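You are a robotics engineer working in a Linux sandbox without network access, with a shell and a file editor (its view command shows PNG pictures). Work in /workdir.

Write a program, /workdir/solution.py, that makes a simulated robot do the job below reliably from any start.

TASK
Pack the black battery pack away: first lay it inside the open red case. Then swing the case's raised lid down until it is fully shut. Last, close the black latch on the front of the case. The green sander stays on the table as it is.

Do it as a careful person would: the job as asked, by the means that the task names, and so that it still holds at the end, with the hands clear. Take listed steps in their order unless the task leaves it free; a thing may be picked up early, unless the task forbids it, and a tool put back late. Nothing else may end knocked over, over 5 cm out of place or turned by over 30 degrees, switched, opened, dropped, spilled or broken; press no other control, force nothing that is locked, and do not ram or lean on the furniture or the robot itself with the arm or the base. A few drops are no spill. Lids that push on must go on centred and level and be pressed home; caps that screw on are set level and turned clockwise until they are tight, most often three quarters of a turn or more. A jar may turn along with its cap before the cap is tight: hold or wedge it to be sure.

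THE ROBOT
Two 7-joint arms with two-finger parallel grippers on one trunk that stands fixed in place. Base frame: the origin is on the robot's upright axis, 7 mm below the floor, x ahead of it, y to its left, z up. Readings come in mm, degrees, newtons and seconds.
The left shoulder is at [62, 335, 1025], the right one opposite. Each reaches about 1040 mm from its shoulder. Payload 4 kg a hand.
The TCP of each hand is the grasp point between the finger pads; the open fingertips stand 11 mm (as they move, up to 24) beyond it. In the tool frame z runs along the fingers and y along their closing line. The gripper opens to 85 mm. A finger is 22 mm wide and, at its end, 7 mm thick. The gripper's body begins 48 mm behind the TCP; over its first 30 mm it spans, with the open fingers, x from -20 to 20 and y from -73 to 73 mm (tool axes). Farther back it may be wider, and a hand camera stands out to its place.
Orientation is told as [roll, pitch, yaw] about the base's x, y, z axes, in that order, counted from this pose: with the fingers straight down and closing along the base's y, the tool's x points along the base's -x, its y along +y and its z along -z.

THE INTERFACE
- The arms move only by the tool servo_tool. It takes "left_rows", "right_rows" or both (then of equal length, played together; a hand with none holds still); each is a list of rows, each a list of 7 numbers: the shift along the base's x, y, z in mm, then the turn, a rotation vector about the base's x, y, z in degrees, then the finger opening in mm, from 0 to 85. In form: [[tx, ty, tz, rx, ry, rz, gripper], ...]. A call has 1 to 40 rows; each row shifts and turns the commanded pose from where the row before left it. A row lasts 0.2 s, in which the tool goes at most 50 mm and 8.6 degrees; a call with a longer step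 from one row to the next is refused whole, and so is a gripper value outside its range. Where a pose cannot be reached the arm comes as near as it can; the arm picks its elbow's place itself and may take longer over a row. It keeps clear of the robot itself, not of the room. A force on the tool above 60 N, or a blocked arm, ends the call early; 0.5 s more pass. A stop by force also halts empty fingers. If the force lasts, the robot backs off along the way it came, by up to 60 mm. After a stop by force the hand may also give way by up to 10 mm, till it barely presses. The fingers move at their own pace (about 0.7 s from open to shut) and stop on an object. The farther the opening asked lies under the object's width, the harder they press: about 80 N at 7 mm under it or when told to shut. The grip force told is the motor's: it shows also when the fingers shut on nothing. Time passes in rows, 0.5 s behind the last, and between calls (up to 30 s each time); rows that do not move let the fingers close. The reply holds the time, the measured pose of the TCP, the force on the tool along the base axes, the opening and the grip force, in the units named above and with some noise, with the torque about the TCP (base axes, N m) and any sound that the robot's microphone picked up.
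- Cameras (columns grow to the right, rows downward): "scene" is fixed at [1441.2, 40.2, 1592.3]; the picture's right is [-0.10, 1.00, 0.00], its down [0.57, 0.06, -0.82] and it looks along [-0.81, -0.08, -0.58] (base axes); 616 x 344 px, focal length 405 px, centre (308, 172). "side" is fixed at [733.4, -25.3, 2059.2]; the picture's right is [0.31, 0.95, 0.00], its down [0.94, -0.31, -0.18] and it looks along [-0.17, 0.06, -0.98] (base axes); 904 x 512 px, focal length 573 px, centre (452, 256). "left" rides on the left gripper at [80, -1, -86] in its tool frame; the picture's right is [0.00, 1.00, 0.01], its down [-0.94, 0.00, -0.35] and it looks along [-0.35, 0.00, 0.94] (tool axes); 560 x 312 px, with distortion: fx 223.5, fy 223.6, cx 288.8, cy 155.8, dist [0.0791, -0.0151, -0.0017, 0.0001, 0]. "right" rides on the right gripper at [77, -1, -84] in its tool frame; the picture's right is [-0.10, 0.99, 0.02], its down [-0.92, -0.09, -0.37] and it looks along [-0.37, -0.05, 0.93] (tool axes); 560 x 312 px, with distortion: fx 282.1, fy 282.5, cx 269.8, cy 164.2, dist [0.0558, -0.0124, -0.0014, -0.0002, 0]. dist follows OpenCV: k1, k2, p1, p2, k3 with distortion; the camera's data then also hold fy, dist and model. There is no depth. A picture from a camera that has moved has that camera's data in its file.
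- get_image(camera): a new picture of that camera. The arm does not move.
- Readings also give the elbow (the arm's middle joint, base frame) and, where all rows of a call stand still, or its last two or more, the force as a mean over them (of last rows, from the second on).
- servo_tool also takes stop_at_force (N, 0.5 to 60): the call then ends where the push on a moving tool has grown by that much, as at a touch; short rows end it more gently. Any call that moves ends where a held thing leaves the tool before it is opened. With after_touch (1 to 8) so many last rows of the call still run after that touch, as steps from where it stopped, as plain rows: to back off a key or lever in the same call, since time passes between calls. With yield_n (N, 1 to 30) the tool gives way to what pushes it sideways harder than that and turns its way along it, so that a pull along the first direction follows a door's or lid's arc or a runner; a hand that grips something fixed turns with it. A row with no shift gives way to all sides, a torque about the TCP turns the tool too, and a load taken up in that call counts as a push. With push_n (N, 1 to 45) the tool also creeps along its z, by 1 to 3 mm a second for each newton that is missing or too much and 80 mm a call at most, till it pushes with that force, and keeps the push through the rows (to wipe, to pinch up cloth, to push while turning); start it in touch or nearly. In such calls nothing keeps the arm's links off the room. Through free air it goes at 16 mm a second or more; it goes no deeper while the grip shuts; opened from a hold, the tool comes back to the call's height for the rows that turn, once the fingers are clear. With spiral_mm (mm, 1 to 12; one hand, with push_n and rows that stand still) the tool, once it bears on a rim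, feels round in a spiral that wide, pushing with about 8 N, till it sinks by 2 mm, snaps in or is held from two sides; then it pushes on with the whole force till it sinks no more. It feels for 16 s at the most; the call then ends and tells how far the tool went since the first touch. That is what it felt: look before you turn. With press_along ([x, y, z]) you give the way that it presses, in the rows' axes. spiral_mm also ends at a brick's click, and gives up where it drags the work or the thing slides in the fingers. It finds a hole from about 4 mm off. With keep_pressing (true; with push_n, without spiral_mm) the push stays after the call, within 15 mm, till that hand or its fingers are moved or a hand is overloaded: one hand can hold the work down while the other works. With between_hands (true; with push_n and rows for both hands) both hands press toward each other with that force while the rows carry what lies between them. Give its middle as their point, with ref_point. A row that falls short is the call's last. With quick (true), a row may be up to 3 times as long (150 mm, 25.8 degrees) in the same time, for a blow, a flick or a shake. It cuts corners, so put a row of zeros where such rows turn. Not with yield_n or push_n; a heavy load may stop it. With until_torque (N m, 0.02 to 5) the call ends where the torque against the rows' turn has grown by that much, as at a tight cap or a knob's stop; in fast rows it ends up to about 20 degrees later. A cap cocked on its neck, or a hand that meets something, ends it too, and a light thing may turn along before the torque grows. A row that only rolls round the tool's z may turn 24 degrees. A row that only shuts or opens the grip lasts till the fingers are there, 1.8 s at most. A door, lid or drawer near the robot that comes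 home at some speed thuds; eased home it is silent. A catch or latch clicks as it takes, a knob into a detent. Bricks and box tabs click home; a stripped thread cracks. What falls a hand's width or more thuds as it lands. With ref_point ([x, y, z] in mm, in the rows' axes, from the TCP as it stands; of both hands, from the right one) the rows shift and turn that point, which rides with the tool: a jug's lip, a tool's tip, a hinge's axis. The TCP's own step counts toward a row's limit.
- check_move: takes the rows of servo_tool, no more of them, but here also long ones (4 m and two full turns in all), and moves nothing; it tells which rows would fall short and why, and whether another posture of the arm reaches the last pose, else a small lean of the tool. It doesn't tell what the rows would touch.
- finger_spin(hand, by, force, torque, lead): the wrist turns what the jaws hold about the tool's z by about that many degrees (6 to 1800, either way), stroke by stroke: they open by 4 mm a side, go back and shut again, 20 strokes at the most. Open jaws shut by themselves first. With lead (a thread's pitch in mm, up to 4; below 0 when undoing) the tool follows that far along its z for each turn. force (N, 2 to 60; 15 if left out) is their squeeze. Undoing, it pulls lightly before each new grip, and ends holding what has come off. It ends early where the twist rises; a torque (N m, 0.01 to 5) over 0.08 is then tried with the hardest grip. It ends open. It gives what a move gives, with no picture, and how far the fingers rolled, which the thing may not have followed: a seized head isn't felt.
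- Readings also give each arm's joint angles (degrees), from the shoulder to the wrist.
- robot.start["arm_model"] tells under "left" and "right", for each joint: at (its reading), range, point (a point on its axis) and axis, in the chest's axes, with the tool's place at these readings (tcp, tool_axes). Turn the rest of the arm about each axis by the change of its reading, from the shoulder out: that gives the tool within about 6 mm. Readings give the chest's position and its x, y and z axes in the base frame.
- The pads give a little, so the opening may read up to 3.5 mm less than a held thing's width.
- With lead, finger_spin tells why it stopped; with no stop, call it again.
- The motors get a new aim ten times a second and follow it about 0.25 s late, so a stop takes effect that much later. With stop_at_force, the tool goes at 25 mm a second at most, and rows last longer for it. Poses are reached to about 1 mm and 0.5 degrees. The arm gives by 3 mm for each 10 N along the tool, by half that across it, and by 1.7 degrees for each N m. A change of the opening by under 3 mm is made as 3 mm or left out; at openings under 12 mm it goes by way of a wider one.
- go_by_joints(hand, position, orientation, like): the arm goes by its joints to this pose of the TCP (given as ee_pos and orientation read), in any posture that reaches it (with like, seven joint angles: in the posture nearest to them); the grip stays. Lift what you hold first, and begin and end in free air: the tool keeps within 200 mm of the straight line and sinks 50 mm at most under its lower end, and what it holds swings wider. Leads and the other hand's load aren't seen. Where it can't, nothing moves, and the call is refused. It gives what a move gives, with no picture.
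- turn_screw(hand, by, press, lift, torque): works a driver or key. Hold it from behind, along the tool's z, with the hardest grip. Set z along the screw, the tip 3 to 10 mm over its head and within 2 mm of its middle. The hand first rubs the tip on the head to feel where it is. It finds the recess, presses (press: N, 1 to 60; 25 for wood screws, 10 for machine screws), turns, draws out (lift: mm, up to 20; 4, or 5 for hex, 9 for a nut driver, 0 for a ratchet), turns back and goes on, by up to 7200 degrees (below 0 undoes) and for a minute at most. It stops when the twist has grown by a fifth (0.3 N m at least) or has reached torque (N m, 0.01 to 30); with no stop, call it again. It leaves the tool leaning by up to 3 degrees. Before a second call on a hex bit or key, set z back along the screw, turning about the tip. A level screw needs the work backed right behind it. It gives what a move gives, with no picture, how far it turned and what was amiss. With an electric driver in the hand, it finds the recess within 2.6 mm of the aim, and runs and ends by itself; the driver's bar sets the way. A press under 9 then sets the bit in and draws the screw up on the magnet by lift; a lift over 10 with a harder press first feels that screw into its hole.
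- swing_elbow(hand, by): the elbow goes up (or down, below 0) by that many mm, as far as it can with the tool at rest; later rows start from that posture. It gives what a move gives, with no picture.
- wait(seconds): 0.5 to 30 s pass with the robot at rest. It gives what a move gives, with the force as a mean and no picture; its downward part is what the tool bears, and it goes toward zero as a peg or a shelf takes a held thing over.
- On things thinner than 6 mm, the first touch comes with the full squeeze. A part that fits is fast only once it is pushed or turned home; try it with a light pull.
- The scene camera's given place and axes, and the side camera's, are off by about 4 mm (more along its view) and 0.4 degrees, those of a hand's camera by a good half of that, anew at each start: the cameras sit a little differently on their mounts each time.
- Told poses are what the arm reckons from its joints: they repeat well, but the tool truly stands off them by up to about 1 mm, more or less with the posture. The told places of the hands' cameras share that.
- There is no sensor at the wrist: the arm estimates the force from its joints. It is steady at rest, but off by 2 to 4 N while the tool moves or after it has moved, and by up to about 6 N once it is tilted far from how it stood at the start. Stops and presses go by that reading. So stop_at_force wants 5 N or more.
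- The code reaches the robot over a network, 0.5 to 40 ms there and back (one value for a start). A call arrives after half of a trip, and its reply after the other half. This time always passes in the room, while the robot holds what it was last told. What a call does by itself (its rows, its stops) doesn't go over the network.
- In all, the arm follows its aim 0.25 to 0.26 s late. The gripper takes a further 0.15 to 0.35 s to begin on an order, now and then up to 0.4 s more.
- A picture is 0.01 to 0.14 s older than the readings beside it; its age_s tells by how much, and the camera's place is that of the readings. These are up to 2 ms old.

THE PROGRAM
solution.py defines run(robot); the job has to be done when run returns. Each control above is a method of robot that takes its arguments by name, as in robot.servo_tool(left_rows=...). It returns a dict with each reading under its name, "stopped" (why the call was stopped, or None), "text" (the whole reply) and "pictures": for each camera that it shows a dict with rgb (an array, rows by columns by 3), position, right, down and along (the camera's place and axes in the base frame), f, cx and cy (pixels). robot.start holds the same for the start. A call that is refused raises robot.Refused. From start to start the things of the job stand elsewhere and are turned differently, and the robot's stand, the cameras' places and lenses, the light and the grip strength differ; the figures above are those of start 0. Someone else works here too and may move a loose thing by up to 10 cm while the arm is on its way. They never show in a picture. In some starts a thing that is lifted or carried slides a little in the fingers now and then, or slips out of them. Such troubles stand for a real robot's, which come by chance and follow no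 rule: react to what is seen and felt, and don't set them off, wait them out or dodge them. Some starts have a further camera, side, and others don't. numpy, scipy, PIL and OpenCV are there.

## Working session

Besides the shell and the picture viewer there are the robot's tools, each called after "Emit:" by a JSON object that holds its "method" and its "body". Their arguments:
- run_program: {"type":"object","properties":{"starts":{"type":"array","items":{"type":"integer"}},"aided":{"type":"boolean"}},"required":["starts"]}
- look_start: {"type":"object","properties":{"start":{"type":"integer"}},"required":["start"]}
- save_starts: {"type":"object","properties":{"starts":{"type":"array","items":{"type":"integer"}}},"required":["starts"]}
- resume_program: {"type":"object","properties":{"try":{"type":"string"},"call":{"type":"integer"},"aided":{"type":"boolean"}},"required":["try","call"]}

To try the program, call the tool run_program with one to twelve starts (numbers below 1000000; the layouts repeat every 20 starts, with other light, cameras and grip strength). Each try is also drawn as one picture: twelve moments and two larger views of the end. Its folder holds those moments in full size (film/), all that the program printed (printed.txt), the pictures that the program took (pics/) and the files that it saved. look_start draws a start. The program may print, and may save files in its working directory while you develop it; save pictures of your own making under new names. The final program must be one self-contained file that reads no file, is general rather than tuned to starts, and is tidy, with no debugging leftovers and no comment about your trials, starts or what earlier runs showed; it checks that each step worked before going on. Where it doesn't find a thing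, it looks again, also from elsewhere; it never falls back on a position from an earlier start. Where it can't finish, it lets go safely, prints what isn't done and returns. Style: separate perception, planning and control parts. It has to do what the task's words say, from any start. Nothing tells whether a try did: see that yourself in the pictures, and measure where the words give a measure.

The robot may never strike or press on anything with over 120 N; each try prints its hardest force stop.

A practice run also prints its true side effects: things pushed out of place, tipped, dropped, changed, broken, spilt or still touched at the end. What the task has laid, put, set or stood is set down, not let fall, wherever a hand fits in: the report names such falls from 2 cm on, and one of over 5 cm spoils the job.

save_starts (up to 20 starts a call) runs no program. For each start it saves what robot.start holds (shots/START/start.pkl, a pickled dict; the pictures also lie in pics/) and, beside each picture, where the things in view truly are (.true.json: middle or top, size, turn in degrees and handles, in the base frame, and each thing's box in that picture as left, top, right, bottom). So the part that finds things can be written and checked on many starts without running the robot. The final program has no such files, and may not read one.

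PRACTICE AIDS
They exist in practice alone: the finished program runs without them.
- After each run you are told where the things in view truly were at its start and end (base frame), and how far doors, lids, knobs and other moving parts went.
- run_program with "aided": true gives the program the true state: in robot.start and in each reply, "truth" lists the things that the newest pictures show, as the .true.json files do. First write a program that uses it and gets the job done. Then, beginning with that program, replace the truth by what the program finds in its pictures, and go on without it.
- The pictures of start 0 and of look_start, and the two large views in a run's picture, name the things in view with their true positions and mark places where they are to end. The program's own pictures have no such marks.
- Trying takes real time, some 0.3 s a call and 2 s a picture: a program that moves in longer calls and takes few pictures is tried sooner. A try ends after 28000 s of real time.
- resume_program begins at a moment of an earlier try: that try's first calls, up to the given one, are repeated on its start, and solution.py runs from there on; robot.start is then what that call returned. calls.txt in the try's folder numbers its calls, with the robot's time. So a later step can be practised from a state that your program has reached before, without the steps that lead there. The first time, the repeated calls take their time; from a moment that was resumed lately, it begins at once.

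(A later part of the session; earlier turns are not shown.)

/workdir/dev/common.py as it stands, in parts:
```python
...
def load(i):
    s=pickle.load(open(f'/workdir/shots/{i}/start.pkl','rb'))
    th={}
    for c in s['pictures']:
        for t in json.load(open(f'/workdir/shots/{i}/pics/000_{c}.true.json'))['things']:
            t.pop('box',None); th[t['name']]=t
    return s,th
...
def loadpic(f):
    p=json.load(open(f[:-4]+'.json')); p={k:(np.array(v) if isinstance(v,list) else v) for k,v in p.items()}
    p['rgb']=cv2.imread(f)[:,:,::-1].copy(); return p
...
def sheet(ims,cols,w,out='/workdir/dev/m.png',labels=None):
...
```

View /workdir/dev/m.png

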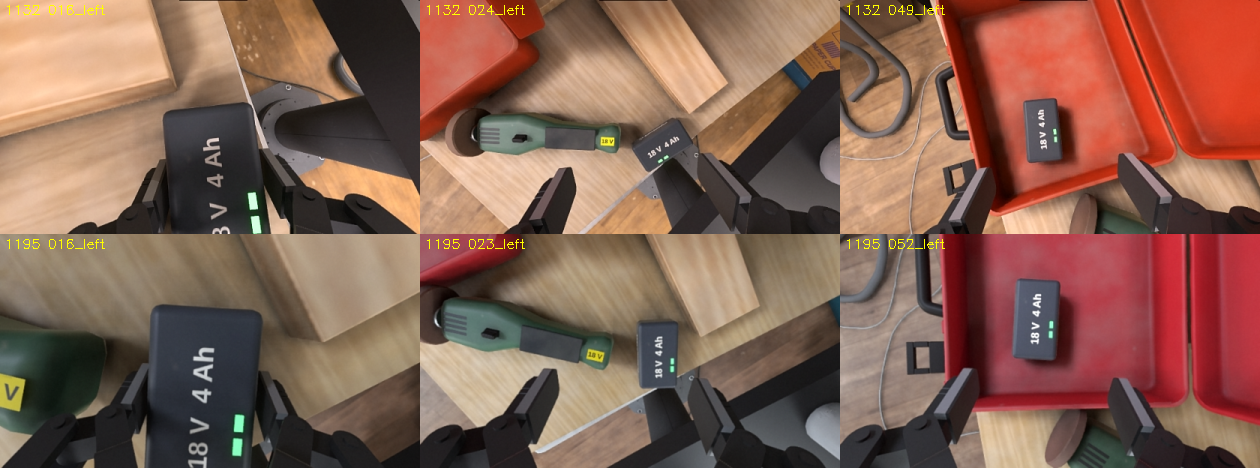

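Emit:
{"method": "run_program", "body": {"starts": [1201,1222,1244,1265,1287,1308,1336,1357,1378,1399]}}

```text
start 1201: the program ran to its end; ended at 114 s after 61 calls; force stops 0; side effects: none; picture: runs/018_start1201/film.png
truly, at the start (base frame, mm): battery pack middle [352.0, -104.0, 724.0], turned -149.0 degrees; red router bit case top [802.0, 24.0, 707.0], turned 175.0 degrees; router bit case lid middle [785.0, -170.0, 881.0], turned to 105.0 degrees (shut 0.0, open 105.0); router bit case latch middle [708.0, 187.0, 745.0], turned to 80.0 degrees (shut 0.0, open 80.0); detail sander switch middle [547.0, 38.0, 762.0], turned to -0.0 degrees (shut 0.0, open 36.0); detail sander middle [519.0, 12.0, 729.0], turned -51.0 degrees
truly, at the end (base frame, mm): battery pack middle [731.0, 61.0, 729.0], turned 159.0 degrees; red router bit case top [802.0, 20.0, 707.0], turned 176.0 degrees; router bit case lid middle [802.0, 21.0, 795.0], turned to -0.0 degrees (shut 0.0, open 105.0); router bit case latch middle [705.0, 165.0, 759.0], turned to 0.0 degrees (shut 0.0, open 80.0); detail sander pad middle [608.0, 85.0, 740.0], turned to -0.0 degrees (shut 0.0, open 360.0); detail sander switch middle [547.0, 38.0, 762.0], turned to -0.0 degrees (shut 0.0, open 36.0); detail sander middle [519.0, 12.0, 729.0], turned -51.0 degrees; router bit case middle [804.0, 43.0, 732.0], turned 176.0 degrees; timber batten middle [940.0, -208.0, 710.0], turned 166.0 degrees; timber stud middle [1005.0, -282.0, 746.0], turned -7.0 degrees
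truly, parts that move: router bit case lid turns from 0 (shut) to 105 (open) degrees: 105 at the start, -0 to 105 on the way, -0 at the end; router bit case latch turns from 0 (shut) to 80 (open) degrees: 80 at the start, -0 to 80 on the way, 0 at the end; detail sander switch turns from 0 (shut) to 36 (open) degrees: -0 at the start, -0 to -0 on the way, -0 at the end; detail sander pad turns from 0 (shut) to 360 (open) degrees: 0 at the start, 0 to 0 on the way, -0 at the end
The battery pack is in the case, the lid is shut and the latch is closed.

start 1222: the program ran to its end; ended at 137 s after 84 calls; force stops 0; side effects: none; picture: runs/018_start1222/film.png
truly, at the start (base frame, mm): battery pack middle [387.0, -159.0, 800.0], turned 3.0 degrees; red router bit case top [868.0, 29.0, 781.0], turned 173.0 degrees; router bit case lid middle [840.0, -185.0, 975.0], turned to 105.0 degrees (shut 0.0, open 105.0); router bit case latch middle [771.0, 213.0, 824.0], turned to 80.0 degrees (shut 0.0, open 80.0)
truly, at the end (base frame, mm): battery pack middle [781.0, 73.0, 806.0], turned -20.0 degrees; red router bit case top [870.0, 27.0, 781.0], turned 173.0 degrees; router bit case lid middle [869.0, 27.0, 879.0], turned to -0.0 degrees (shut 0.0, open 105.0); router bit case latch middle [769.0, 191.0, 840.0], turned to 0.0 degrees (shut 0.0, open 80.0); detail sander switch middle [571.0, 28.0, 843.0], turned to -0.0 degrees (shut 0.0, open 36.0); detail sander pad middle [637.0, 84.0, 819.0], turned to 0.0 degrees (shut 0.0, open 360.0); detail sander middle [540.0, -1.0, 806.0], turned -49.0 degrees; router bit case middle [873.0, 51.0, 809.0], turned 173.0 degrees; timber batten middle [1016.0, -228.0, 785.0], turned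 168.0 degrees
truly, parts that move: router bit case lid turns from 0 (shut) to 105 (open) degrees: 105 at the start, -0 to 105 on the way, -0 at the end; router bit case latch turns from 0 (shut) to 80 (open) degrees: 80 at the start, -0 to 80 on the way, 0 at the end; detail sander pad turns from 0 (shut) to 360 (open) degrees: 0 at the start, 0 to 0 on the way, 0 at the end; detail sander switch turns from 0 (shut) to 36 (open) degrees: -0 at the start, -0 to -0 on the way, -0 at the end
The battery pack is in the case, the lid is shut and the latch is closed.

start 1244: the program ran to its end; ended at 134 s after 77 calls; force stops 0; side effects: none; picture: runs/018_start1244/film.png
truly, at the start (base frame, mm): battery pack middle [392.0, -40.0, 743.0], turned 103.0 degrees; red router bit case top [830.0, 79.0, 725.0], turned 169.0 degrees; router bit case lid middle [791.0, -120.0, 906.0], turned to 105.0 degrees (shut 0.0, open 105.0); router bit case latch middle [751.0, 257.0, 765.0], turned to 80.0 degrees (shut 0.0, open 80.0)
truly, at the end (base frame, mm): battery pack middle [751.0, 126.0, 749.0], turned 164.0 degrees; red router bit case top [833.0, 78.0, 725.0], turned 170.0 degrees; router bit case lid middle [832.0, 78.0, 817.0], turned to -0.0 degrees (shut 0.0, open 105.0); router bit case latch middle [748.0, 238.0, 780.0], turned to 0.0 degrees (shut 0.0, open 80.0); detail sander switch middle [565.0, 87.0, 783.0], turned to -0.0 degrees (shut 0.0, open 36.0); detail sander pad middle [626.0, 140.0, 760.0], turned to 0.0 degrees (shut 0.0, open 360.0); detail sander middle [538.0, 58.0, 749.0], turned -48.0 degrees; router bit case middle [837.0, 101.0, 752.0], turned 170.0 degrees; timber batten middle [987.0, -146.0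, 729.0], turned 170.0 degrees
truly, parts that move: router bit case lid turns from 0 (shut) to 105 (open) degrees: 105 at the start, -0 to 105 on the way, -0 at the end; router bit case latch turns from 0 (shut) to 80 (open) degrees: 80 at the start, -0 to 80 on the way, 0 at the end; detail sander switch turns from 0 (shut) to 36 (open) degrees: -0 at the start, -0 to -0 on the way, -0 at the end; detail sander pad turns from 0 (shut) to 360 (open) degrees: 0 at the start, 0 to 0 on the way, 0 at the end
The battery pack is in the case, the lid is shut and the latch is closed.

start 1265: the program ran to its end; ended at 118 s after 62 calls; force stops 0; side effects: none; picture: runs/018_start1265/film.png
truly, at the start (base frame, mm): battery pack middle [382.0, -100.0, 819.0], turned -99.0 degrees; red router bit case top [884.0, -38.0, 800.0], turned 166.0 degrees; router bit case lid middle [831.0, -253.0, 997.0], turned to 105.0 degrees (shut 0.0, open 105.0); router bit case latch middle [807.0, 161.0, 843.0], turned to 80.0 degrees (shut 0.0, open 80.0)
truly, at the end (base frame, mm): battery pack middle [805.0, 17.0, 825.0], turned -23.0 degrees; red router bit case top [886.0, -41.0, 800.0], turned 167.0 degrees; router bit case lid middle [885.0, -40.0, 899.0], turned to -0.0 degrees (shut 0.0, open 105.0); router bit case latch middle [802.0, 138.0, 859.0], turned to 0.0 degrees (shut 0.0, open 80.0); detail sander pad middle [668.0, 39.0, 838.0], turned to 0.0 degrees (shut 0.0, open 360.0); detail sander switch middle [592.0, -7.0, 863.0], turned to -0.0 degrees (shut 0.0, open 36.0); detail sander middle [557.0, -33.0, 825.0], turned -57.0 degrees; router bit case middle [891.0, -16.0, 828.0], turned 167.0 degrees; timber batten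 middle [1006.0, -333.0, 804.0], turned 160.0 degrees
truly, parts that move: router bit case lid turns from 0 (shut) to 105 (open) degrees: 105 at the start, -0 to 105 on the way, -0 at the end; router bit case latch turns from 0 (shut) to 80 (open) degrees: 80 at the start, 0 to 80 on the way, 0 at the end; detail sander switch turns from 0 (shut) to 36 (open) degrees: -0 at the start, -0 to -0 on the way, -0 at the end; detail sander pad turns from 0 (shut) to 360 (open) degrees: 0 at the start, 0 to 0 on the way, 0 at the end
The battery pack is in the case, the lid is shut and the latch is closed.

start 1287: the program ran to its end; ended at 136 s after 77 calls; force stops 0; side effects: none; picture: runs/018_start1287/film.png
truly, at the start (base frame, mm): battery pack middle [430.0, -126.0, 745.0], turned 174.0 degrees; red router bit case top [827.0, -14.0, 728.0], turned 170.0 degrees; router bit case lid middle [791.0, -215.0, 910.0], turned to 105.0 degrees (shut 0.0, open 105.0); router bit case latch middle [745.0, 164.0, 768.0], turned to 80.0 degrees (shut 0.0, open 80.0); detail sander switch middle [563.0, 24.0, 786.0], turned to -0.0 degrees (shut 0.0, open 36.0)
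truly, at the end (base frame, mm): battery pack middle [766.0, 27.0, 751.0], turned 158.0 degrees; red router bit case top [829.0, -17.0, 728.0], turned 171.0 degrees; router bit case lid middle [829.0, -16.0, 819.0], turned to -0.0 degrees (shut 0.0, open 105.0); router bit case latch middle [741.0, 143.0, 783.0], turned to 0.0 degrees (shut 0.0, open 80.0); detail sander pad middle [632.0, 68.0, 763.0], turned to 0.0 degrees (shut 0.0, open 360.0); detail sander switch middle [563.0, 24.0, 786.0], turned to -0.0 degrees (shut 0.0, open 36.0); detail sander middle [531.0, 0.0, 751.0], turned -56.0 degrees; router bit case middle [833.0, 6.0, 754.0], turned 171.0 degrees; timber batten middle [949.0, -270.0, 731.0], turned 161.0 degrees; timber stud middle [1007.0, -351.0, 771.0], turned -12.0 degrees
truly, parts that move: router bit case lid turns from 0 (shut) to 105 (open) degrees: 105 at the start, -0 to 105 on the way, -0 at the end; router bit case latch turns from 0 (shut) to 80 (open) degrees: 80 at the start, -0 to 80 on the way, 0 at the end; detail sander switch turns from 0 (shut) to 36 (open) degrees: -0 at the start, -0 to -0 on the way, -0 at the end; detail sander pad turns from 0 (shut) to 360 (open) degrees: -0.9 at the start, -0.9 to 0 on the way, 0 at the end
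The battery pack is in the case, the lid is shut and the latch is closed.

start 1308: the program ran to its end; ended at 111 s after 58 calls; force stops 0; side effects: none; picture: runs/018_start1308/film.png
truly, at the start (base frame, mm): battery pack middle [333.0, -171.0, 802.0], turned 92.0 degrees; red router bit case top [824.0, -56.0, 784.0], turned 167.0 degrees; router bit case lid middle [774.0, -267.0, 977.0], turned to 105.0 degrees (shut 0.0, open 105.0); router bit case latch middle [747.0, 137.0, 826.0], turned to 80.0 degrees (shut 0.0, open 80.0); detail sander switch middle [537.0, -40.0, 845.0], turned to -0.0 degrees (shut 0.0, open 36.0)
truly, at the end (base frame, mm): battery pack middle [754.0, -4.0, 808.0], turned 154.0 degrees; red router bit case top [824.0, -58.0, 784.0], turned 167.0 degrees; router bit case lid middle [824.0, -58.0, 881.0], turned to -0.0 degrees (shut 0.0, open 105.0); router bit case latch middle [742.0, 116.0, 842.0], turned to -0.0 degrees (shut 0.0, open 80.0); detail sander switch middle [537.0, -40.0, 845.0], turned to -0.0 degrees (shut 0.0, open 36.0); detail sander pad middle [609.0, 8.0, 821.0], turned to 0.0 degrees (shut 0.0, open 360.0); detail sander middle [504.0, -66.0, 808.0], turned -55.0 degrees; router bit case middle [829.0, -34.0, 812.0], turned 167.0 degrees; timber batten middle [952.0, -344.0, 788.0], turned 162.0 degrees
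truly, parts that move: router bit case lid turns from 0 (shut) to 105 (open) degrees: 105 at the start, -0 to 105 on the way, -0 at the end; router bit case latch turns from 0 (shut) to 80 (open) degrees: 80 at the start, -0 to 80 on the way, -0 at the end; detail sander switch turns from 0 (shut) to 36 (open) degrees: -0 at the start, -0 to -0 on the way, -0 at the end; detail sander pad turns from 0 (shut) to 360 (open) degrees: 0 at the start, 0 to 0 on the way, 0 at the end
The battery pack is in the case, the lid is shut and the latch is closed.

start 1336: the program ran to its end; ended at 132 s after 73 calls; force stops 0; side effects: none; picture: runs/018_start1336/film.png
truly, at the start (base frame, mm): battery pack middle [374.0, -135.0, 723.0], turned 83.0 degrees; red router bit case top [795.0, -13.0, 706.0], turned 165.0 degrees; router bit case lid middle [744.0, -201.0, 880.0], turned to 105.0 degrees (shut 0.0, open 105.0); router bit case latch middle [732.0, 163.0, 745.0], turned to 80.0 degrees (shut 0.0, open 80.0); detail sander switch middle [536.0, 1.0, 762.0], turned to -0.0 degrees (shut 0.0, open 36.0); detail sander middle [507.0, -24.0, 729.0], turned -52.0 degrees
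truly, at the end (base frame, mm): battery pack middle [732.0, 35.0, 729.0], turned 156.0 degrees; red router bit case top [795.0, -14.0, 706.0], turned 165.0 degrees; router bit case lid middle [795.0, -13.0, 794.0], turned to -0.0 degrees (shut 0.0, open 105.0); router bit case latch middle [727.0, 146.0, 759.0], turned to 0.0 degrees (shut 0.0, open 80.0); detail sander switch middle [536.0, 1.0, 762.0], turned to -0.0 degrees (shut 0.0, open 36.0); detail sander middle [507.0, -24.0, 729.0], turned -52.0 degrees; detail sander pad middle [598.0, 48.0, 740.0], turned to -0.0 degrees (shut 0.0, open 360.0); router bit case middle [801.0, 8.0, 731.0], turned 165.0 degrees; timber batten middle [924.0, -249.0, 710.0], turned 166.0 degrees
truly, parts that move: router bit case lid turns from 0 (shut) to 105 (open) degrees: 105 at the start, -0 to 105 on the way, -0 at the end; router bit case latch turns from 0 (shut) to 80 (open) degrees: 80 at the start, -0 to 80 on the way, 0 at the end; detail sander switch turns from 0 (shut) to 36 (open) degrees: -0 at the start, -0 to -0 on the way, -0 at the end; detail sander pad turns from 0 (shut) to 360 (open) degrees: -0 at the start, -0 to -0 on the way, -0 at the end
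The battery pack is in the case, the lid is shut and the latch is closed.

start 1357: the program ran to its end; ended at 115 s after 61 calls; force stops 0; side effects: none; picture: runs/018_start1357/film.png
truly, at the start (base frame, mm): battery pack middle [434.0, -143.0, 824.0], turned 89.0 degrees; red router bit case top [901.0, 26.0, 804.0], turned 176.0 degrees; router bit case lid middle [887.0, -196.0, 1003.0], turned to 105.0 degrees (shut 0.0, open 105.0); router bit case latch middle [789.0, 209.0, 848.0], turned to 80.0 degrees (shut 0.0, open 80.0)
truly, at the end (base frame, mm): battery pack middle [820.0, 63.0, 830.0], turned 162.0 degrees; red router bit case top [901.0, 21.0, 804.0], turned 177.0 degrees; router bit case lid middle [901.0, 22.0, 905.0], turned to -0.0 degrees (shut 0.0, open 105.0); router bit case latch middle [787.0, 184.0, 864.0], turned to 0.0 degrees (shut 0.0, open 80.0); detail sander pad middle [674.0, 80.0, 843.0], turned to 0.0 degrees (shut 0.0, open 360.0); detail sander switch middle [605.0, 24.0, 868.0], turned to -0.0 degrees (shut 0.0, open 36.0); detail sander middle [574.0, -6.0, 830.0], turned -50.0 degrees; router bit case middle [903.0, 47.0, 833.0], turned 177.0 degrees; timber batten middle [1061.0, -245.0, 808.0], turned 168.0 degrees
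truly, parts that move: router bit case lid turns from 0 (shut) to 105 (open) degrees: 105 at the start, -0 to 105 on the way, -0 at the end; router bit case latch turns from 0 (shut) to 80 (open) degrees: 80 at the start, -0 to 80 on the way, 0 at the end; detail sander switch turns from 0 (shut) to 36 (open) degrees: -0 at the start, -0 to -0 on the way, -0 at the end; detail sander pad turns from 0 (shut) to 360 (open) degrees: 0 at the start, 0 to 0 on the way, 0 at the end
The battery pack is in the case, the lid is shut and the latch is closed.

start 1378: the program ran to its end; ended at 111 s after 60 calls; force stops 0; side effects: none; picture: runs/018_start1378/film.png
truly, at the start (base frame, mm): battery pack middle [362.0, -121.0, 783.0], turned 102.0 degrees; red router bit case top [815.0, -14.0, 765.0], turned 171.0 degrees; router bit case lid middle [782.0, -226.0, 956.0], turned to 105.0 degrees (shut 0.0, open 105.0); router bit case latch middle [724.0, 172.0, 807.0], turned to 80.0 degrees (shut 0.0, open 80.0); detail sander switch middle [536.0, 19.0, 826.0], turned to -0.0 degrees (shut 0.0, open 36.0)
truly, at the end (base frame, mm): red router bit case top [816.0, -17.0, 765.0], turned 172.0 degrees; router bit case lid middle [815.0, -17.0, 861.0], turned to -0.0 degrees (shut 0.0, open 105.0); router bit case latch middle [720.0, 148.0, 823.0], turned to 0.0 degrees (shut 0.0, open 80.0); detail sander pad middle [607.0, 67.0, 802.0], turned to -0.1 degrees (shut 0.0, open 360.0); detail sander switch middle [536.0, 19.0, 826.0], turned to -0.0 degrees (shut 0.0, open 36.0); detail sander middle [503.0, -7.0, 789.0], turned -55.0 degrees; router bit case middle [819.0, 7.0, 792.0], turned 172.0 degrees; timber batten middle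 [950.0, -279.0, 768.0], turned 163.0 degrees
truly, parts that move: router bit case lid turns from 0 (shut) to 105 (open) degrees: 105 at the start, -0 to 105 on the way, -0 at the end; router bit case latch turns from 0 (shut) to 80 (open) degrees: 80 at the start, -0 to 80 on the way, 0 at the end; detail sander switch turns from 0 (shut) to 36 (open) degrees: -0 at the start, -0 to -0 on the way, -0 at the end; detail sander pad turns from 0 (shut) to 360 (open) degrees: -0.4 at the start, -0.4 to -0.1 on the way, -0.1 at the end
The battery pack is in the case, the lid is shut and the latch is closed.

start 1399: the program ran to its end; ended at 172 s after 101 calls; force stops 0; side effects: none; picture: runs/018_start1399/film.png
truly, at the start (base frame, mm): battery pack middle [351.0, -79.0, 746.0], turned 93.0 degrees; red router bit case top [766.0, 73.0, 729.0], turned 177.0 degrees; router bit case lid middle [756.0, -130.0, 911.0], turned to 105.0 degrees (shut 0.0, open 105.0); router bit case latch middle [661.0, 239.0, 769.0], turned to 80.0 degrees (shut 0.0, open 80.0); detail sander switch middle [499.0, 76.0, 787.0], turned to -0.0 degrees (shut 0.0, open 36.0); detail sander pad middle [561.0, 129.0, 764.0], turned to -0.3 degrees (shut 0.0, open 360.0)
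truly, at the end (base frame, mm): battery pack middle [690.0, 107.0, 752.0], turned 161.0 degrees; red router bit case top [767.0, 71.0, 729.0], turned 178.0 degrees; router bit case lid middle [767.0, 72.0, 820.0], turned to -0.0 degrees (shut 0.0, open 105.0); router bit case latch middle [661.0, 218.0, 784.0], turned to 0.0 degrees (shut 0.0, open 80.0); detail sander pad middle [561.0, 129.0, 764.0], turned to 0.0 degrees (shut 0.0, open 360.0); detail sander switch middle [499.0, 76.0, 787.0], turned to -0.0 degrees (shut 0.0, open 36.0); detail sander middle [471.0, 48.0, 752.0], turned -49.0 degrees; router bit case middle [768.0, 94.0, 755.0], turned 178.0 degrees; timber batten middle [920.0, -164.0, 732.0], turned 169.0 degrees; timber stud middle [987.0, -239.0, 772.0], turned -5.0 degrees
truly, parts that move: router bit case lid turns from 0 (shut) to 105 (open) degrees: 105 at the start, -0 to 105 on the way, -0 at the end; router bit case latch turns from 0 (shut) to 80 (open) degrees: 80 at the start, -0 to 80 on the way, 0 at the end; detail sander switch turns from 0 (shut) to 36 (open) degrees: -0 at the start, -0 to -0 on the way, -0 at the end; detail sander pad turns from 0 (shut) to 360 (open) degrees: -0.3 at the start, -0.3 to 0 on the way, 0 at the end
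The battery pack is in the case, the lid is shut and the latch is closed.
```

```bash
cd /workdir; for s in 1222 1244 1287 1336 1399 1378; do echo $s; awk '{printf "%s:%s:%s ", $1,$2,substr($4,1,2)}' runs/018_start$s/calls.txt; echo; ls runs/018_start$s/pics | grep png | sed 's/.png//' | tr '\n' ' '; echo; done; cd dev; python - <<'E'
from common import *
import glob,os
fs=sorted(glob.glob('/workdir/runs/018_start1399/pics/*_left.png'))[2:]
sheet([loadpic(f)['rgb'] for f in fs],5,300,labels=[os.path.basename(f)[:3] for f in fs])
E
```

```text
1222
1:4.1:se 2:12.6:go 3:12.6:ge 4:12.7:ge 5:17.9:se 6:17.9:ge 7:18.3:ch 8:20.1:se 9:21.4:se 10:21.4:ge 11:21.9:ch 12:23.5:se 13:23.5:ge 14:24.0:ch 15:25.1:se 16:25.1:ge 17:26.9:se 18:30.6:se 19:31.4:se 20:31.4:ge 21:32.9:se 22:32.9:ch 23:34.4:se 24:34.4:ge 25:36.1:se 26:39.6:se 27:40.3:se 28:40.4:ge 29:41.7:se 30:41.7:ch 31:43.2:se 32:43.2:ge 33:45.0:se 34:48.9:se 35:49.0:ge 36:50.8:se 37:52.9:se 38:55.3:se 39:55.4:ge 40:55.4:ge 41:57.7:se 42:59.1:se 43:63.2:se 44:64.5:se 45:66.2:se 46:67.5:se 47:67.5:ge 48:70.1:se 49:70.1:ge 50:71.0:se 51:71.8:go 52:71.8:ge 53:76.1:se 54:76.1:ge 55:78.0:se 56:80.3:se 57:85.1:se 58:86.2:se 59:88.3:se 60:91.6:se 61:92.9:se 62:96.1:se 63:96.1:ge 64:98.5:se 65:98.5:ge 66:105.3:go 67:107.0:se 68:108.8:se 69:111.5:se 70:113.0:se 71:115.1:se 72:117.4:se 73:120.8:se 74:124.1:se 75:125.2:se 76:126.3:se 77:127.4:se 78:128.9:se 79:130.9:se 80:133.6:se 81:134.9:se 82:134.9:ge 83:137.0:se 84:137.0:ge 
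000_left 000_right 000_scene 000_side 004_left 005_right 008_left 012_left 016_left 019_left 024_left 028_left 033_left 038_left 042_left 047_scene 048_side 056_left 059_left 062_left 065_left 076_left 079_left 101_left 103_left 
1244
1:4.7:se 2:12.2:go 3:12.2:ge 4:12.2:ge 5:17.0:se 6:17.0:ge 7:17.5:ch 8:19.2:se 9:20.5:se 10:20.5:ge 11:22.1:se 12:26.2:se 13:26.2:ge 14:27.8:se 15:30.0:se 16:31.7:se 17:33.4:se 18:35.1:se 19:35.1:ge 20:35.5:ch 21:37.1:se 22:38.4:se 23:38.5:ge 24:40.2:se 25:44.1:se 26:44.1:ge 27:45.7:se 28:47.6:se 29:49.7:se 30:49.7:ge 31:49.7:ge 32:52.5:se 33:53.9:se 34:58.2:se 35:59.5:se 36:61.2:se 37:62.5:se 38:62.5:ge 39:65.0:se 40:65.0:ge 41:65.8:se 42:66.7:go 43:66.7:ge 44:70.7:se 45:70.8:ge 46:72.6:se 47:74.7:se 48:79.4:se 49:80.3:se 50:82.1:se 51:85.4:se 52:86.7:se 53:89.9:se 54:89.9:ge 55:92.3:se 56:92.3:ge 57:99.7:go 58:102.1:se 59:103.8:se 60:106.3:se 61:108.0:se 62:110.1:se 63:112.2:se 64:115.3:se 65:118.4:se 66:119.5:se 67:120.6:se 68:121.7:se 69:122.8:se 70:123.9:se 71:126.0:se 72:127.7:se 73:130.6:se 74:131.9:se 75:131.9:ge 76:133.8:se 77:133.8:ge 
000_left 000_right 000_scene 000_side 004_left 005_right 007_left 012_left 016_left 023_left 028_left 032_left 037_scene 038_side 046_left 049_left 052_left 055_left 066_left 069_left 093_left 096_left 
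1287
1:4.6:se 2:13.4:go 3:13.4:ge 4:13.4:ge 5:18.1:se 6:18.1:ge 7:18.6:ch 8:20.2:se 9:21.7:se 10:21.7:ge 11:23.3:se 12:27.2:se 13:27.2:ge 14:28.9:se 15:30.5:se 16:32.4:se 17:34.1:se 18:36.2:se 19:36.2:ge 20:36.8:ch 21:38.3:se 22:39.7:se 23:39.7:ge 24:41.2:se 25:45.2:se 26:45.2:ge 27:47.1:se 28:49.7:se 29:51.9:se 30:51.9:ge 31:52.0:ge 32:54.1:se 33:55.5:se 34:59.8:se 35:61.1:se 36:63.0:se 37:64.3:se 38:64.4:ge 39:66.8:se 40:66.8:ge 41:67.7:se 42:68.6:go 43:68.6:ge 44:72.9:se 45:72.9:ge 46:74.7:se 47:76.8:se 48:81.6:se 49:82.5:se 50:84.7:se 51:88.0:se 52:89.4:se 53:92.3:se 54:92.3:ge 55:94.8:se 56:94.8:ge 57:101.4:go 58:103.3:se 59:105.0:se 60:107.8:se 61:109.5:se 62:111.8:se 63:113.9:se 64:117.3:se 65:120.4:se 66:121.5:se 67:122.9:se 68:124.0:se 69:125.1:se 70:126.3:se 71:128.4:se 72:130.1:se 73:133.1:se 74:134.4:se 75:134.4:ge 76:136.5:se 77:136.5:ge 
000_left 000_right 000_scene 000_side 004_left 005_right 007_left 012_left 016_left 023_left 028_left 032_left 037_scene 038_side 046_left 049_left 052_left 055_left 066_left 069_left 093_left 096_left 
1336
1:5.1:se 2:12.2:go 3:12.2:ge 4:12.3:ge 5:17.7:se 6:17.7:ge 7:18.2:ch 8:20.5:se 9:21.8:se 10:21.8:ge 11:23.4:se 12:27.5:se 13:27.5:ge 14:29.3:se 15:31.0:se 16:32.7:se 17:34.4:se 18:36.5:se 19:36.6:ge 20:37.1:ch 21:39.0:se 22:40.3:se 23:40.3:ge 24:41.9:se 25:45.8:se 26:45.8:ge 27:47.7:se 28:49.7:se 29:52.1:se 30:52.1:ge 31:52.1:ge 32:55.1:se 33:56.5:se 34:60.6:se 35:61.7:se 36:63.4:se 37:64.9:se 38:64.9:ge 39:67.1:se 40:67.1:ge 41:68.0:se 42:69.0:go 43:69.0:ge 44:72.9:se 45:72.9:ge 46:74.7:se 47:76.8:se 48:81.6:se 49:82.5:se 50:85.1:se 51:88.4:se 52:89.7:se 53:92.7:se 54:92.7:ge 55:95.1:se 56:95.1:ge 57:102.7:go 58:105.2:se 59:107.0:se 60:109.5:se 61:111.5:se 62:113.4:se 63:115.5:se 64:118.6:se 65:121.5:se 66:122.7:se 67:123.4:se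 68:125.1:se 69:128.8:se 70:130.1:se 71:130.1:ge 72:132.1:se 73:132.1:ge 
000_left 000_right 000_scene 000_side 005_left 006_right 009_left 013_left 017_left 025_left 030_left 034_left 039_scene 040_side 048_left 051_left 054_left 057_left 068_left 071_left 091_left 093_left 
1399
1:4.7:se 2:13.8:go 3:13.8:ge 4:13.8:ge 5:18.6:se 6:18.6:ge 7:19.1:ch 8:21.1:se 9:22.5:se 10:22.5:ge 11:24.1:se 12:28.2:se 13:28.2:ge 14:30.1:se 15:31.4:se 16:32.9:se 17:34.7:se 18:36.4:se 19:36.4:ge 20:36.9:ch 21:38.8:se 22:40.1:se 23:40.1:ge 24:41.9:se 25:46.0:se 26:46.0:ge 27:48.1:se 28:49.6:se 29:51.4:se 30:53.1:se 31:54.8:se 32:54.9:ge 33:55.3:ch 34:57.1:se 35:58.4:se 36:58.4:ge 37:60.0:se 38:64.1:se 39:64.1:ge 40:66.0:se 41:67.3:se 42:68.9:se 43:70.6:se 44:72.3:se 45:72.4:ge 46:72.8:ch 47:74.8:se 48:76.1:se 49:76.1:ge 50:77.7:se 51:81.8:se 52:81.8:ge 53:83.7:se 54:85.8:se 55:88.1:se 56:88.1:ge 57:88.2:ge 58:91.6:se 59:93.1:se 60:97.1:se 61:98.2:se 62:100.0:se 63:101.2:se 64:101.2:ge 65:103.6:se 66:103.7:ge 67:104.5:se 68:105.3:go 69:105.3:ge 70:109.4:se 71:109.4:ge 72:111.2:se 73:113.4:se 74:118.1:se 75:119.0:se 76:121.3:se 77:124.7:se 78:129.6:se 79:130.8:se 80:131.5:se 81:131.5:ge 82:134.9:se 83:134.9:ge 84:141.5:go 85:143.2:se 86:144.9:se 87:147.7:se 88:149.4:se 89:151.3:se 90:153.4:se 91:157.3:se 92:160.2:se 93:161.4:se 94:162.5:se 95:163.6:se 96:165.3:se 97:168.1:se 98:169.4:se 99:169.4:ge 100:172.1:se 101:172.1:ge 
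000_left 000_right 000_scene 000_side 004_left 005_right 007_left 012_left 016_left 023_left 028_left 032_left 039_left 044_left 048_left 055_left 060_left 064_left 069_scene 070_side 078_left 081_left 084_left 087_left 100_left 102_left 122_left 124_left 
1378
1:4.3:se 2:12.7:go 3:12.7:ge 4:12.7:ge 5:17.7:se 6:17.7:ge 7:18.2:ch 8:19.9:se 9:21.2:se 10:21.2:ge 11:23.0:se 12:26.9:se 13:27.0:ge 14:28.9:se 15:31.0:se 16:33.6:se 17:33.7:ge 18:33.7:ge 19:36.0:se 20:37.4:se 21:41.5:se 22:42.6:se 23:44.4:se 24:45.6:se 25:45.6:ge 26:48.2:se 27:48.2:ge 28:49.0:se 29:49.8:go 30:49.8:ge 31:54.2:se 32:54.2:ge 33:56.0:se 34:58.1:se 35:62.9:se 36:63.8:se 37:65.8:se 38:69.1:se 39:70.4:se 40:73.3:se 41:73.3:ge 42:75.8:se 43:75.8:ge 44:82.2:go 45:84.1:se 46:86.0:se 47:88.7:se 48:90.4:se 49:92.5:se 50:94.8:se 51:98.1:se 52:101.5:se 53:102.6:se 54:103.3:se 55:105.2:se 56:107.9:se 57:109.4:se 58:109.4:ge 59:111.3:se 60:111.3:ge 
000_left 000_right 000_scene 000_side 004_left 005_right 008_left 012_left 016_left 021_scene 022_side 030_left 033_left 036_left 039_left 050_left 053_left 073_left 075_left 
```

View /workdir/dev/m.png

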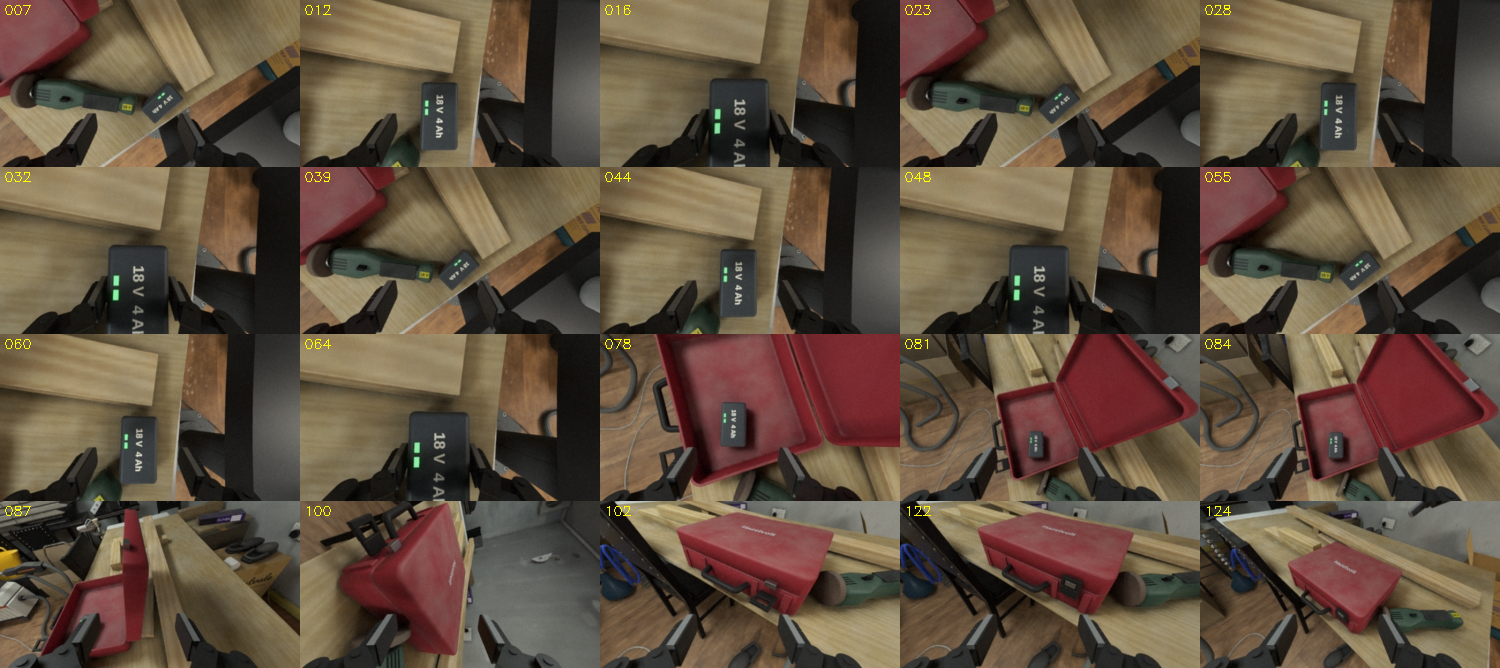

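```bash
cd /workdir; cat runs/018_start1399/pics/100_left.json; echo; cat runs/018_start1399/pics/124_left.json; echo; cat runs/018_start1399/pics/102_left.json; echo; ls runs/018_start1399/film; sed -n 55,66p runs/016_start499/log.txt | cut -c1-170; python - <<'E'
import pickle
s=pickle.load(open('/workdir/shots/19/start.pkl','rb'))
for j in s['arm_model']['left']['joints'] if 'joints' in s['arm_model']['left'] else [s['arm_model']['left']]: print(j)
E
```

```text
{"position": [517.5, 271.7, 921.0], "right": [0.1685, -0.3123, 0.9349], "down": [-0.7221, -0.6847, -0.0985], "along": [0.6709, -0.6585, -0.341], "f": 220.5, "cx": 272.2, "cy": 157.1, "fy": 220.5, "dist": [0.0845, -0.0225, -0.001, 0.0011, 0], "model": "radial", "age_s": 0.05}
{"position": [551.1, 357.8, 1091.7], "right": [-0.7807, -0.6231, 0.0481], "down": [-0.4652, 0.5281, -0.7104], "along": [0.4173, -0.577, -0.7022], "f": 220.5, "cx": 272.2, "cy": 157.1, "fy": 220.5, "dist": [0.0845, -0.0225, -0.001, 0.0011, 0], "model": "radial", "age_s": 0.022}
{"position": [625.3, 384.5, 939.2], "right": [-0.8554, -0.5156, 0.0485], "down": [-0.3793, 0.56, -0.7366], "along": [0.3527, -0.6485, -0.6746], "f": 220.5, "cx": 272.2, "cy": 157.1, "fy": 220.5, "dist": [0.0845, -0.0225, -0.001, 0.0011, 0], "model": "radial", "age_s": 0.032}
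00_0s.png
01_19s.png
02_40s.png
03_51s.png
04_64s.png
05_76s.png
06_88s.png
07_104s.png
08_118s.png
09_132s.png
10_157s.png
11_172s.png
swing_lid<shut_lid L 69.7 [605.5 165.6 830. ] F [0.7 2.2 2.8] gap 80.8 J [ 10  60  -4 136   5 -86 -72] 6 STOP row 11 (left hand): the force on the tool changed by as muc 
swing_lid<shut_lid L 73.0 [581.5 165.2 824.1] F [2.6 0.8 1.6] gap 80.0 J [ 11  63  -5 139   4 -92 -71]   thud  
swing_lid<shut_lid L 75.4 [555.8 167.7 860.3] F [ 2.9 -0.6 -0.9] gap 80.0 J [-13  69 -40 145   1 -94 -39]     
measure_lid<shut_lid L 79.1 [587.2 331.4 979. ] F [ 3.7 -1.4  1.2] gap 84.8 J [-75  86 -97 111  55  31  31]     
  pic 15 left update_case<measure_lid
  * track_case Case[767.5  70.8 719.3  -2.3  98.5  99.2  97.8   0.7]
locate_latch<close_latch L 81.8 [652.2 341.8 830.1] F [ 2.7 -1.9  0.5] gap 84.8 J [-67 108 -95  91  55  42  57]     
  pic 16 left update_case<locate_latch
  * track_case Case[767.1  70.4 721.1  -2.4  98.6  99.2  97.8   0.4]
  * find_latch Latch -110.1 81.2 [663.2 219.9 763. ]
brace<close_latch R 88.4 [ 637.7 -108.8 1076.9] F [ 1.4 -0.3  1.7] gap 85.3 J [-16  23 -38  94 -13  27  39]     
brace<close_latch R 90.1 [ 636.7 -107.   896.9] F [ 1.3 -1.2  2.2] gap 0.0 J [-16  42 -40 109 -10  -2  46]     
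{'at': [-24.01, 9.11, -48.39, 79.36, 6.63, 94.68, 156.43], 'range': [[-175.0, 175.0], [-126.0, 126.0], [-175.0, 175.0], [2.0, 145.0], [-175.0, 175.0], [-117.0, 117.0], [-175.0, 175.0]], 'point': [[60.0, 330.0, -128.4], [57.8, 334.9, 0.0], [85.6, 354.3, 207.7], [113.5, 362.1, 416.2], [301.5, 273.5, 433.4], [398.3, 231.3, 441.8], [397.6, 230.8, 274.3]], 'axis': [[0.0, 0.0, -1.0], [-0.4069, 0.9135, 0.0], [0.1446, 0.0644, 0.9874], [0.4041, 0.907, -0.1184], [0.9144, -0.3971, 0.0789], [0.3986, 0.9171, -0.0033], [-0.0038, -0.0019, -1.0]], 'slides': [False, False, False, False, False, False, False], 'tcp': [397.0, 230.5, 132.3], 'tool_axes': [[-1.0, -0.0013, 0.0038], [-0.0013, 1.0, -0.0019], [-0.0038, -0.0019, -1.0]]}
```

View /workdir/runs/018_start1399/film.png

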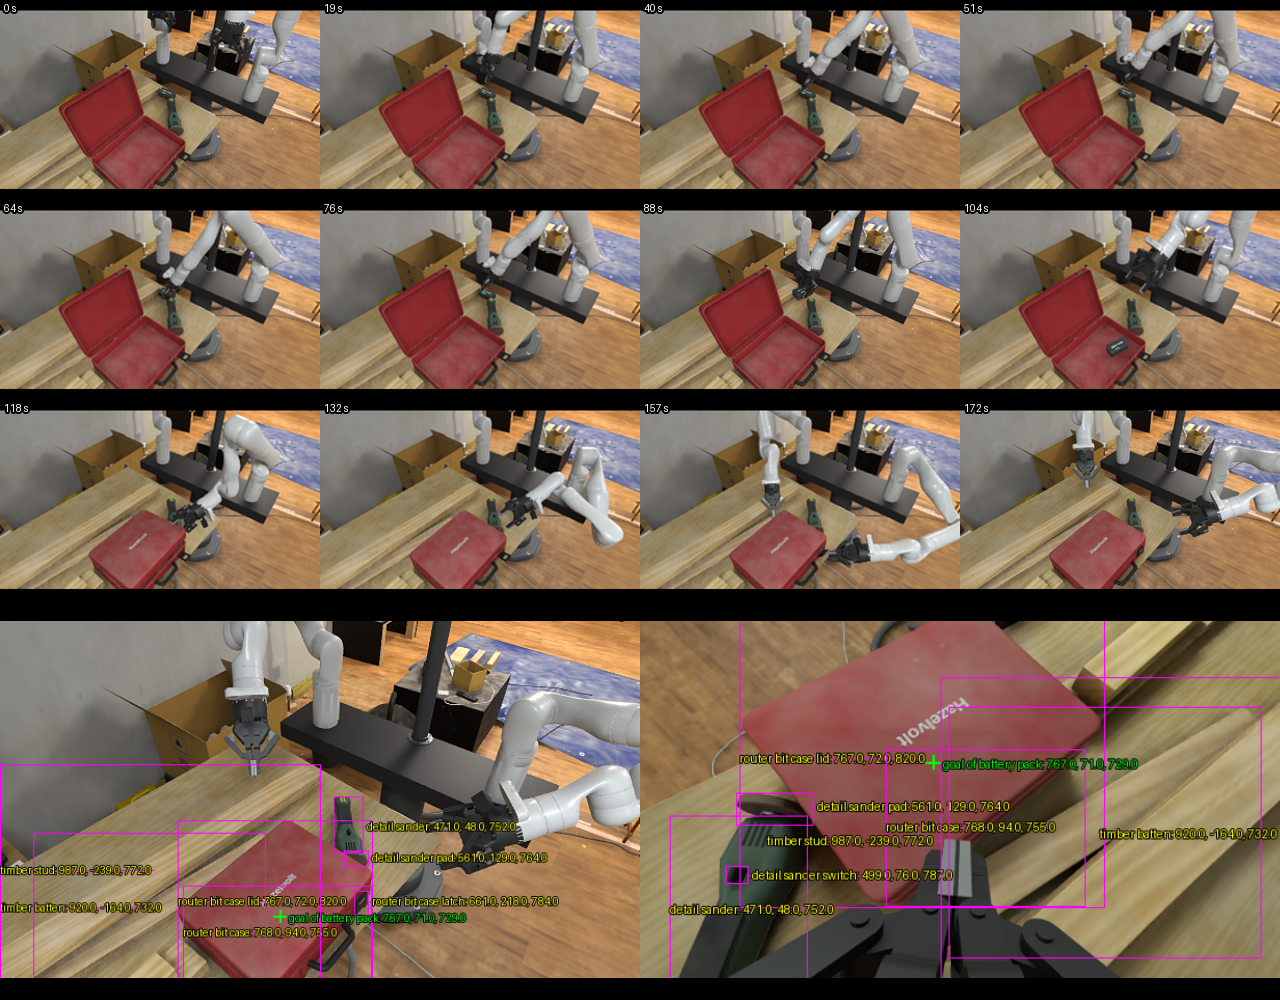

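View /workdir/runs/018_start1399/pics/100_left.png

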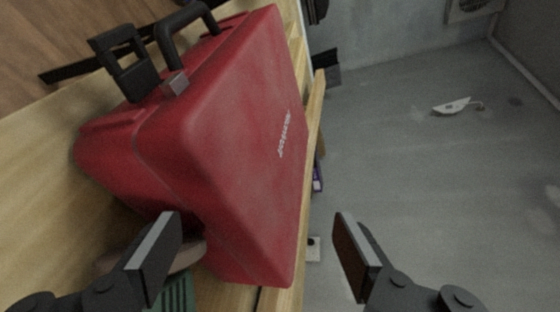

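```bash
cd /workdir/dev && python - <<'E'
from common import *
fs=[(1222,f+'_left') for f in '008 012 016 019 024 028 033 038 042 056'.split()]+[(1244,'023_left'),(1287,'023_left'),(1336,'025_left'),(1378,'036_left'),(1378,'073_left')]
sheet([loadpic(f'/workdir/runs/018_start{s}/pics/{f}.png')['rgb'] for s,f in fs],5,320,labels=[f'{s} {f}' for s,f in fs])
E
```

```text
(no output)
```

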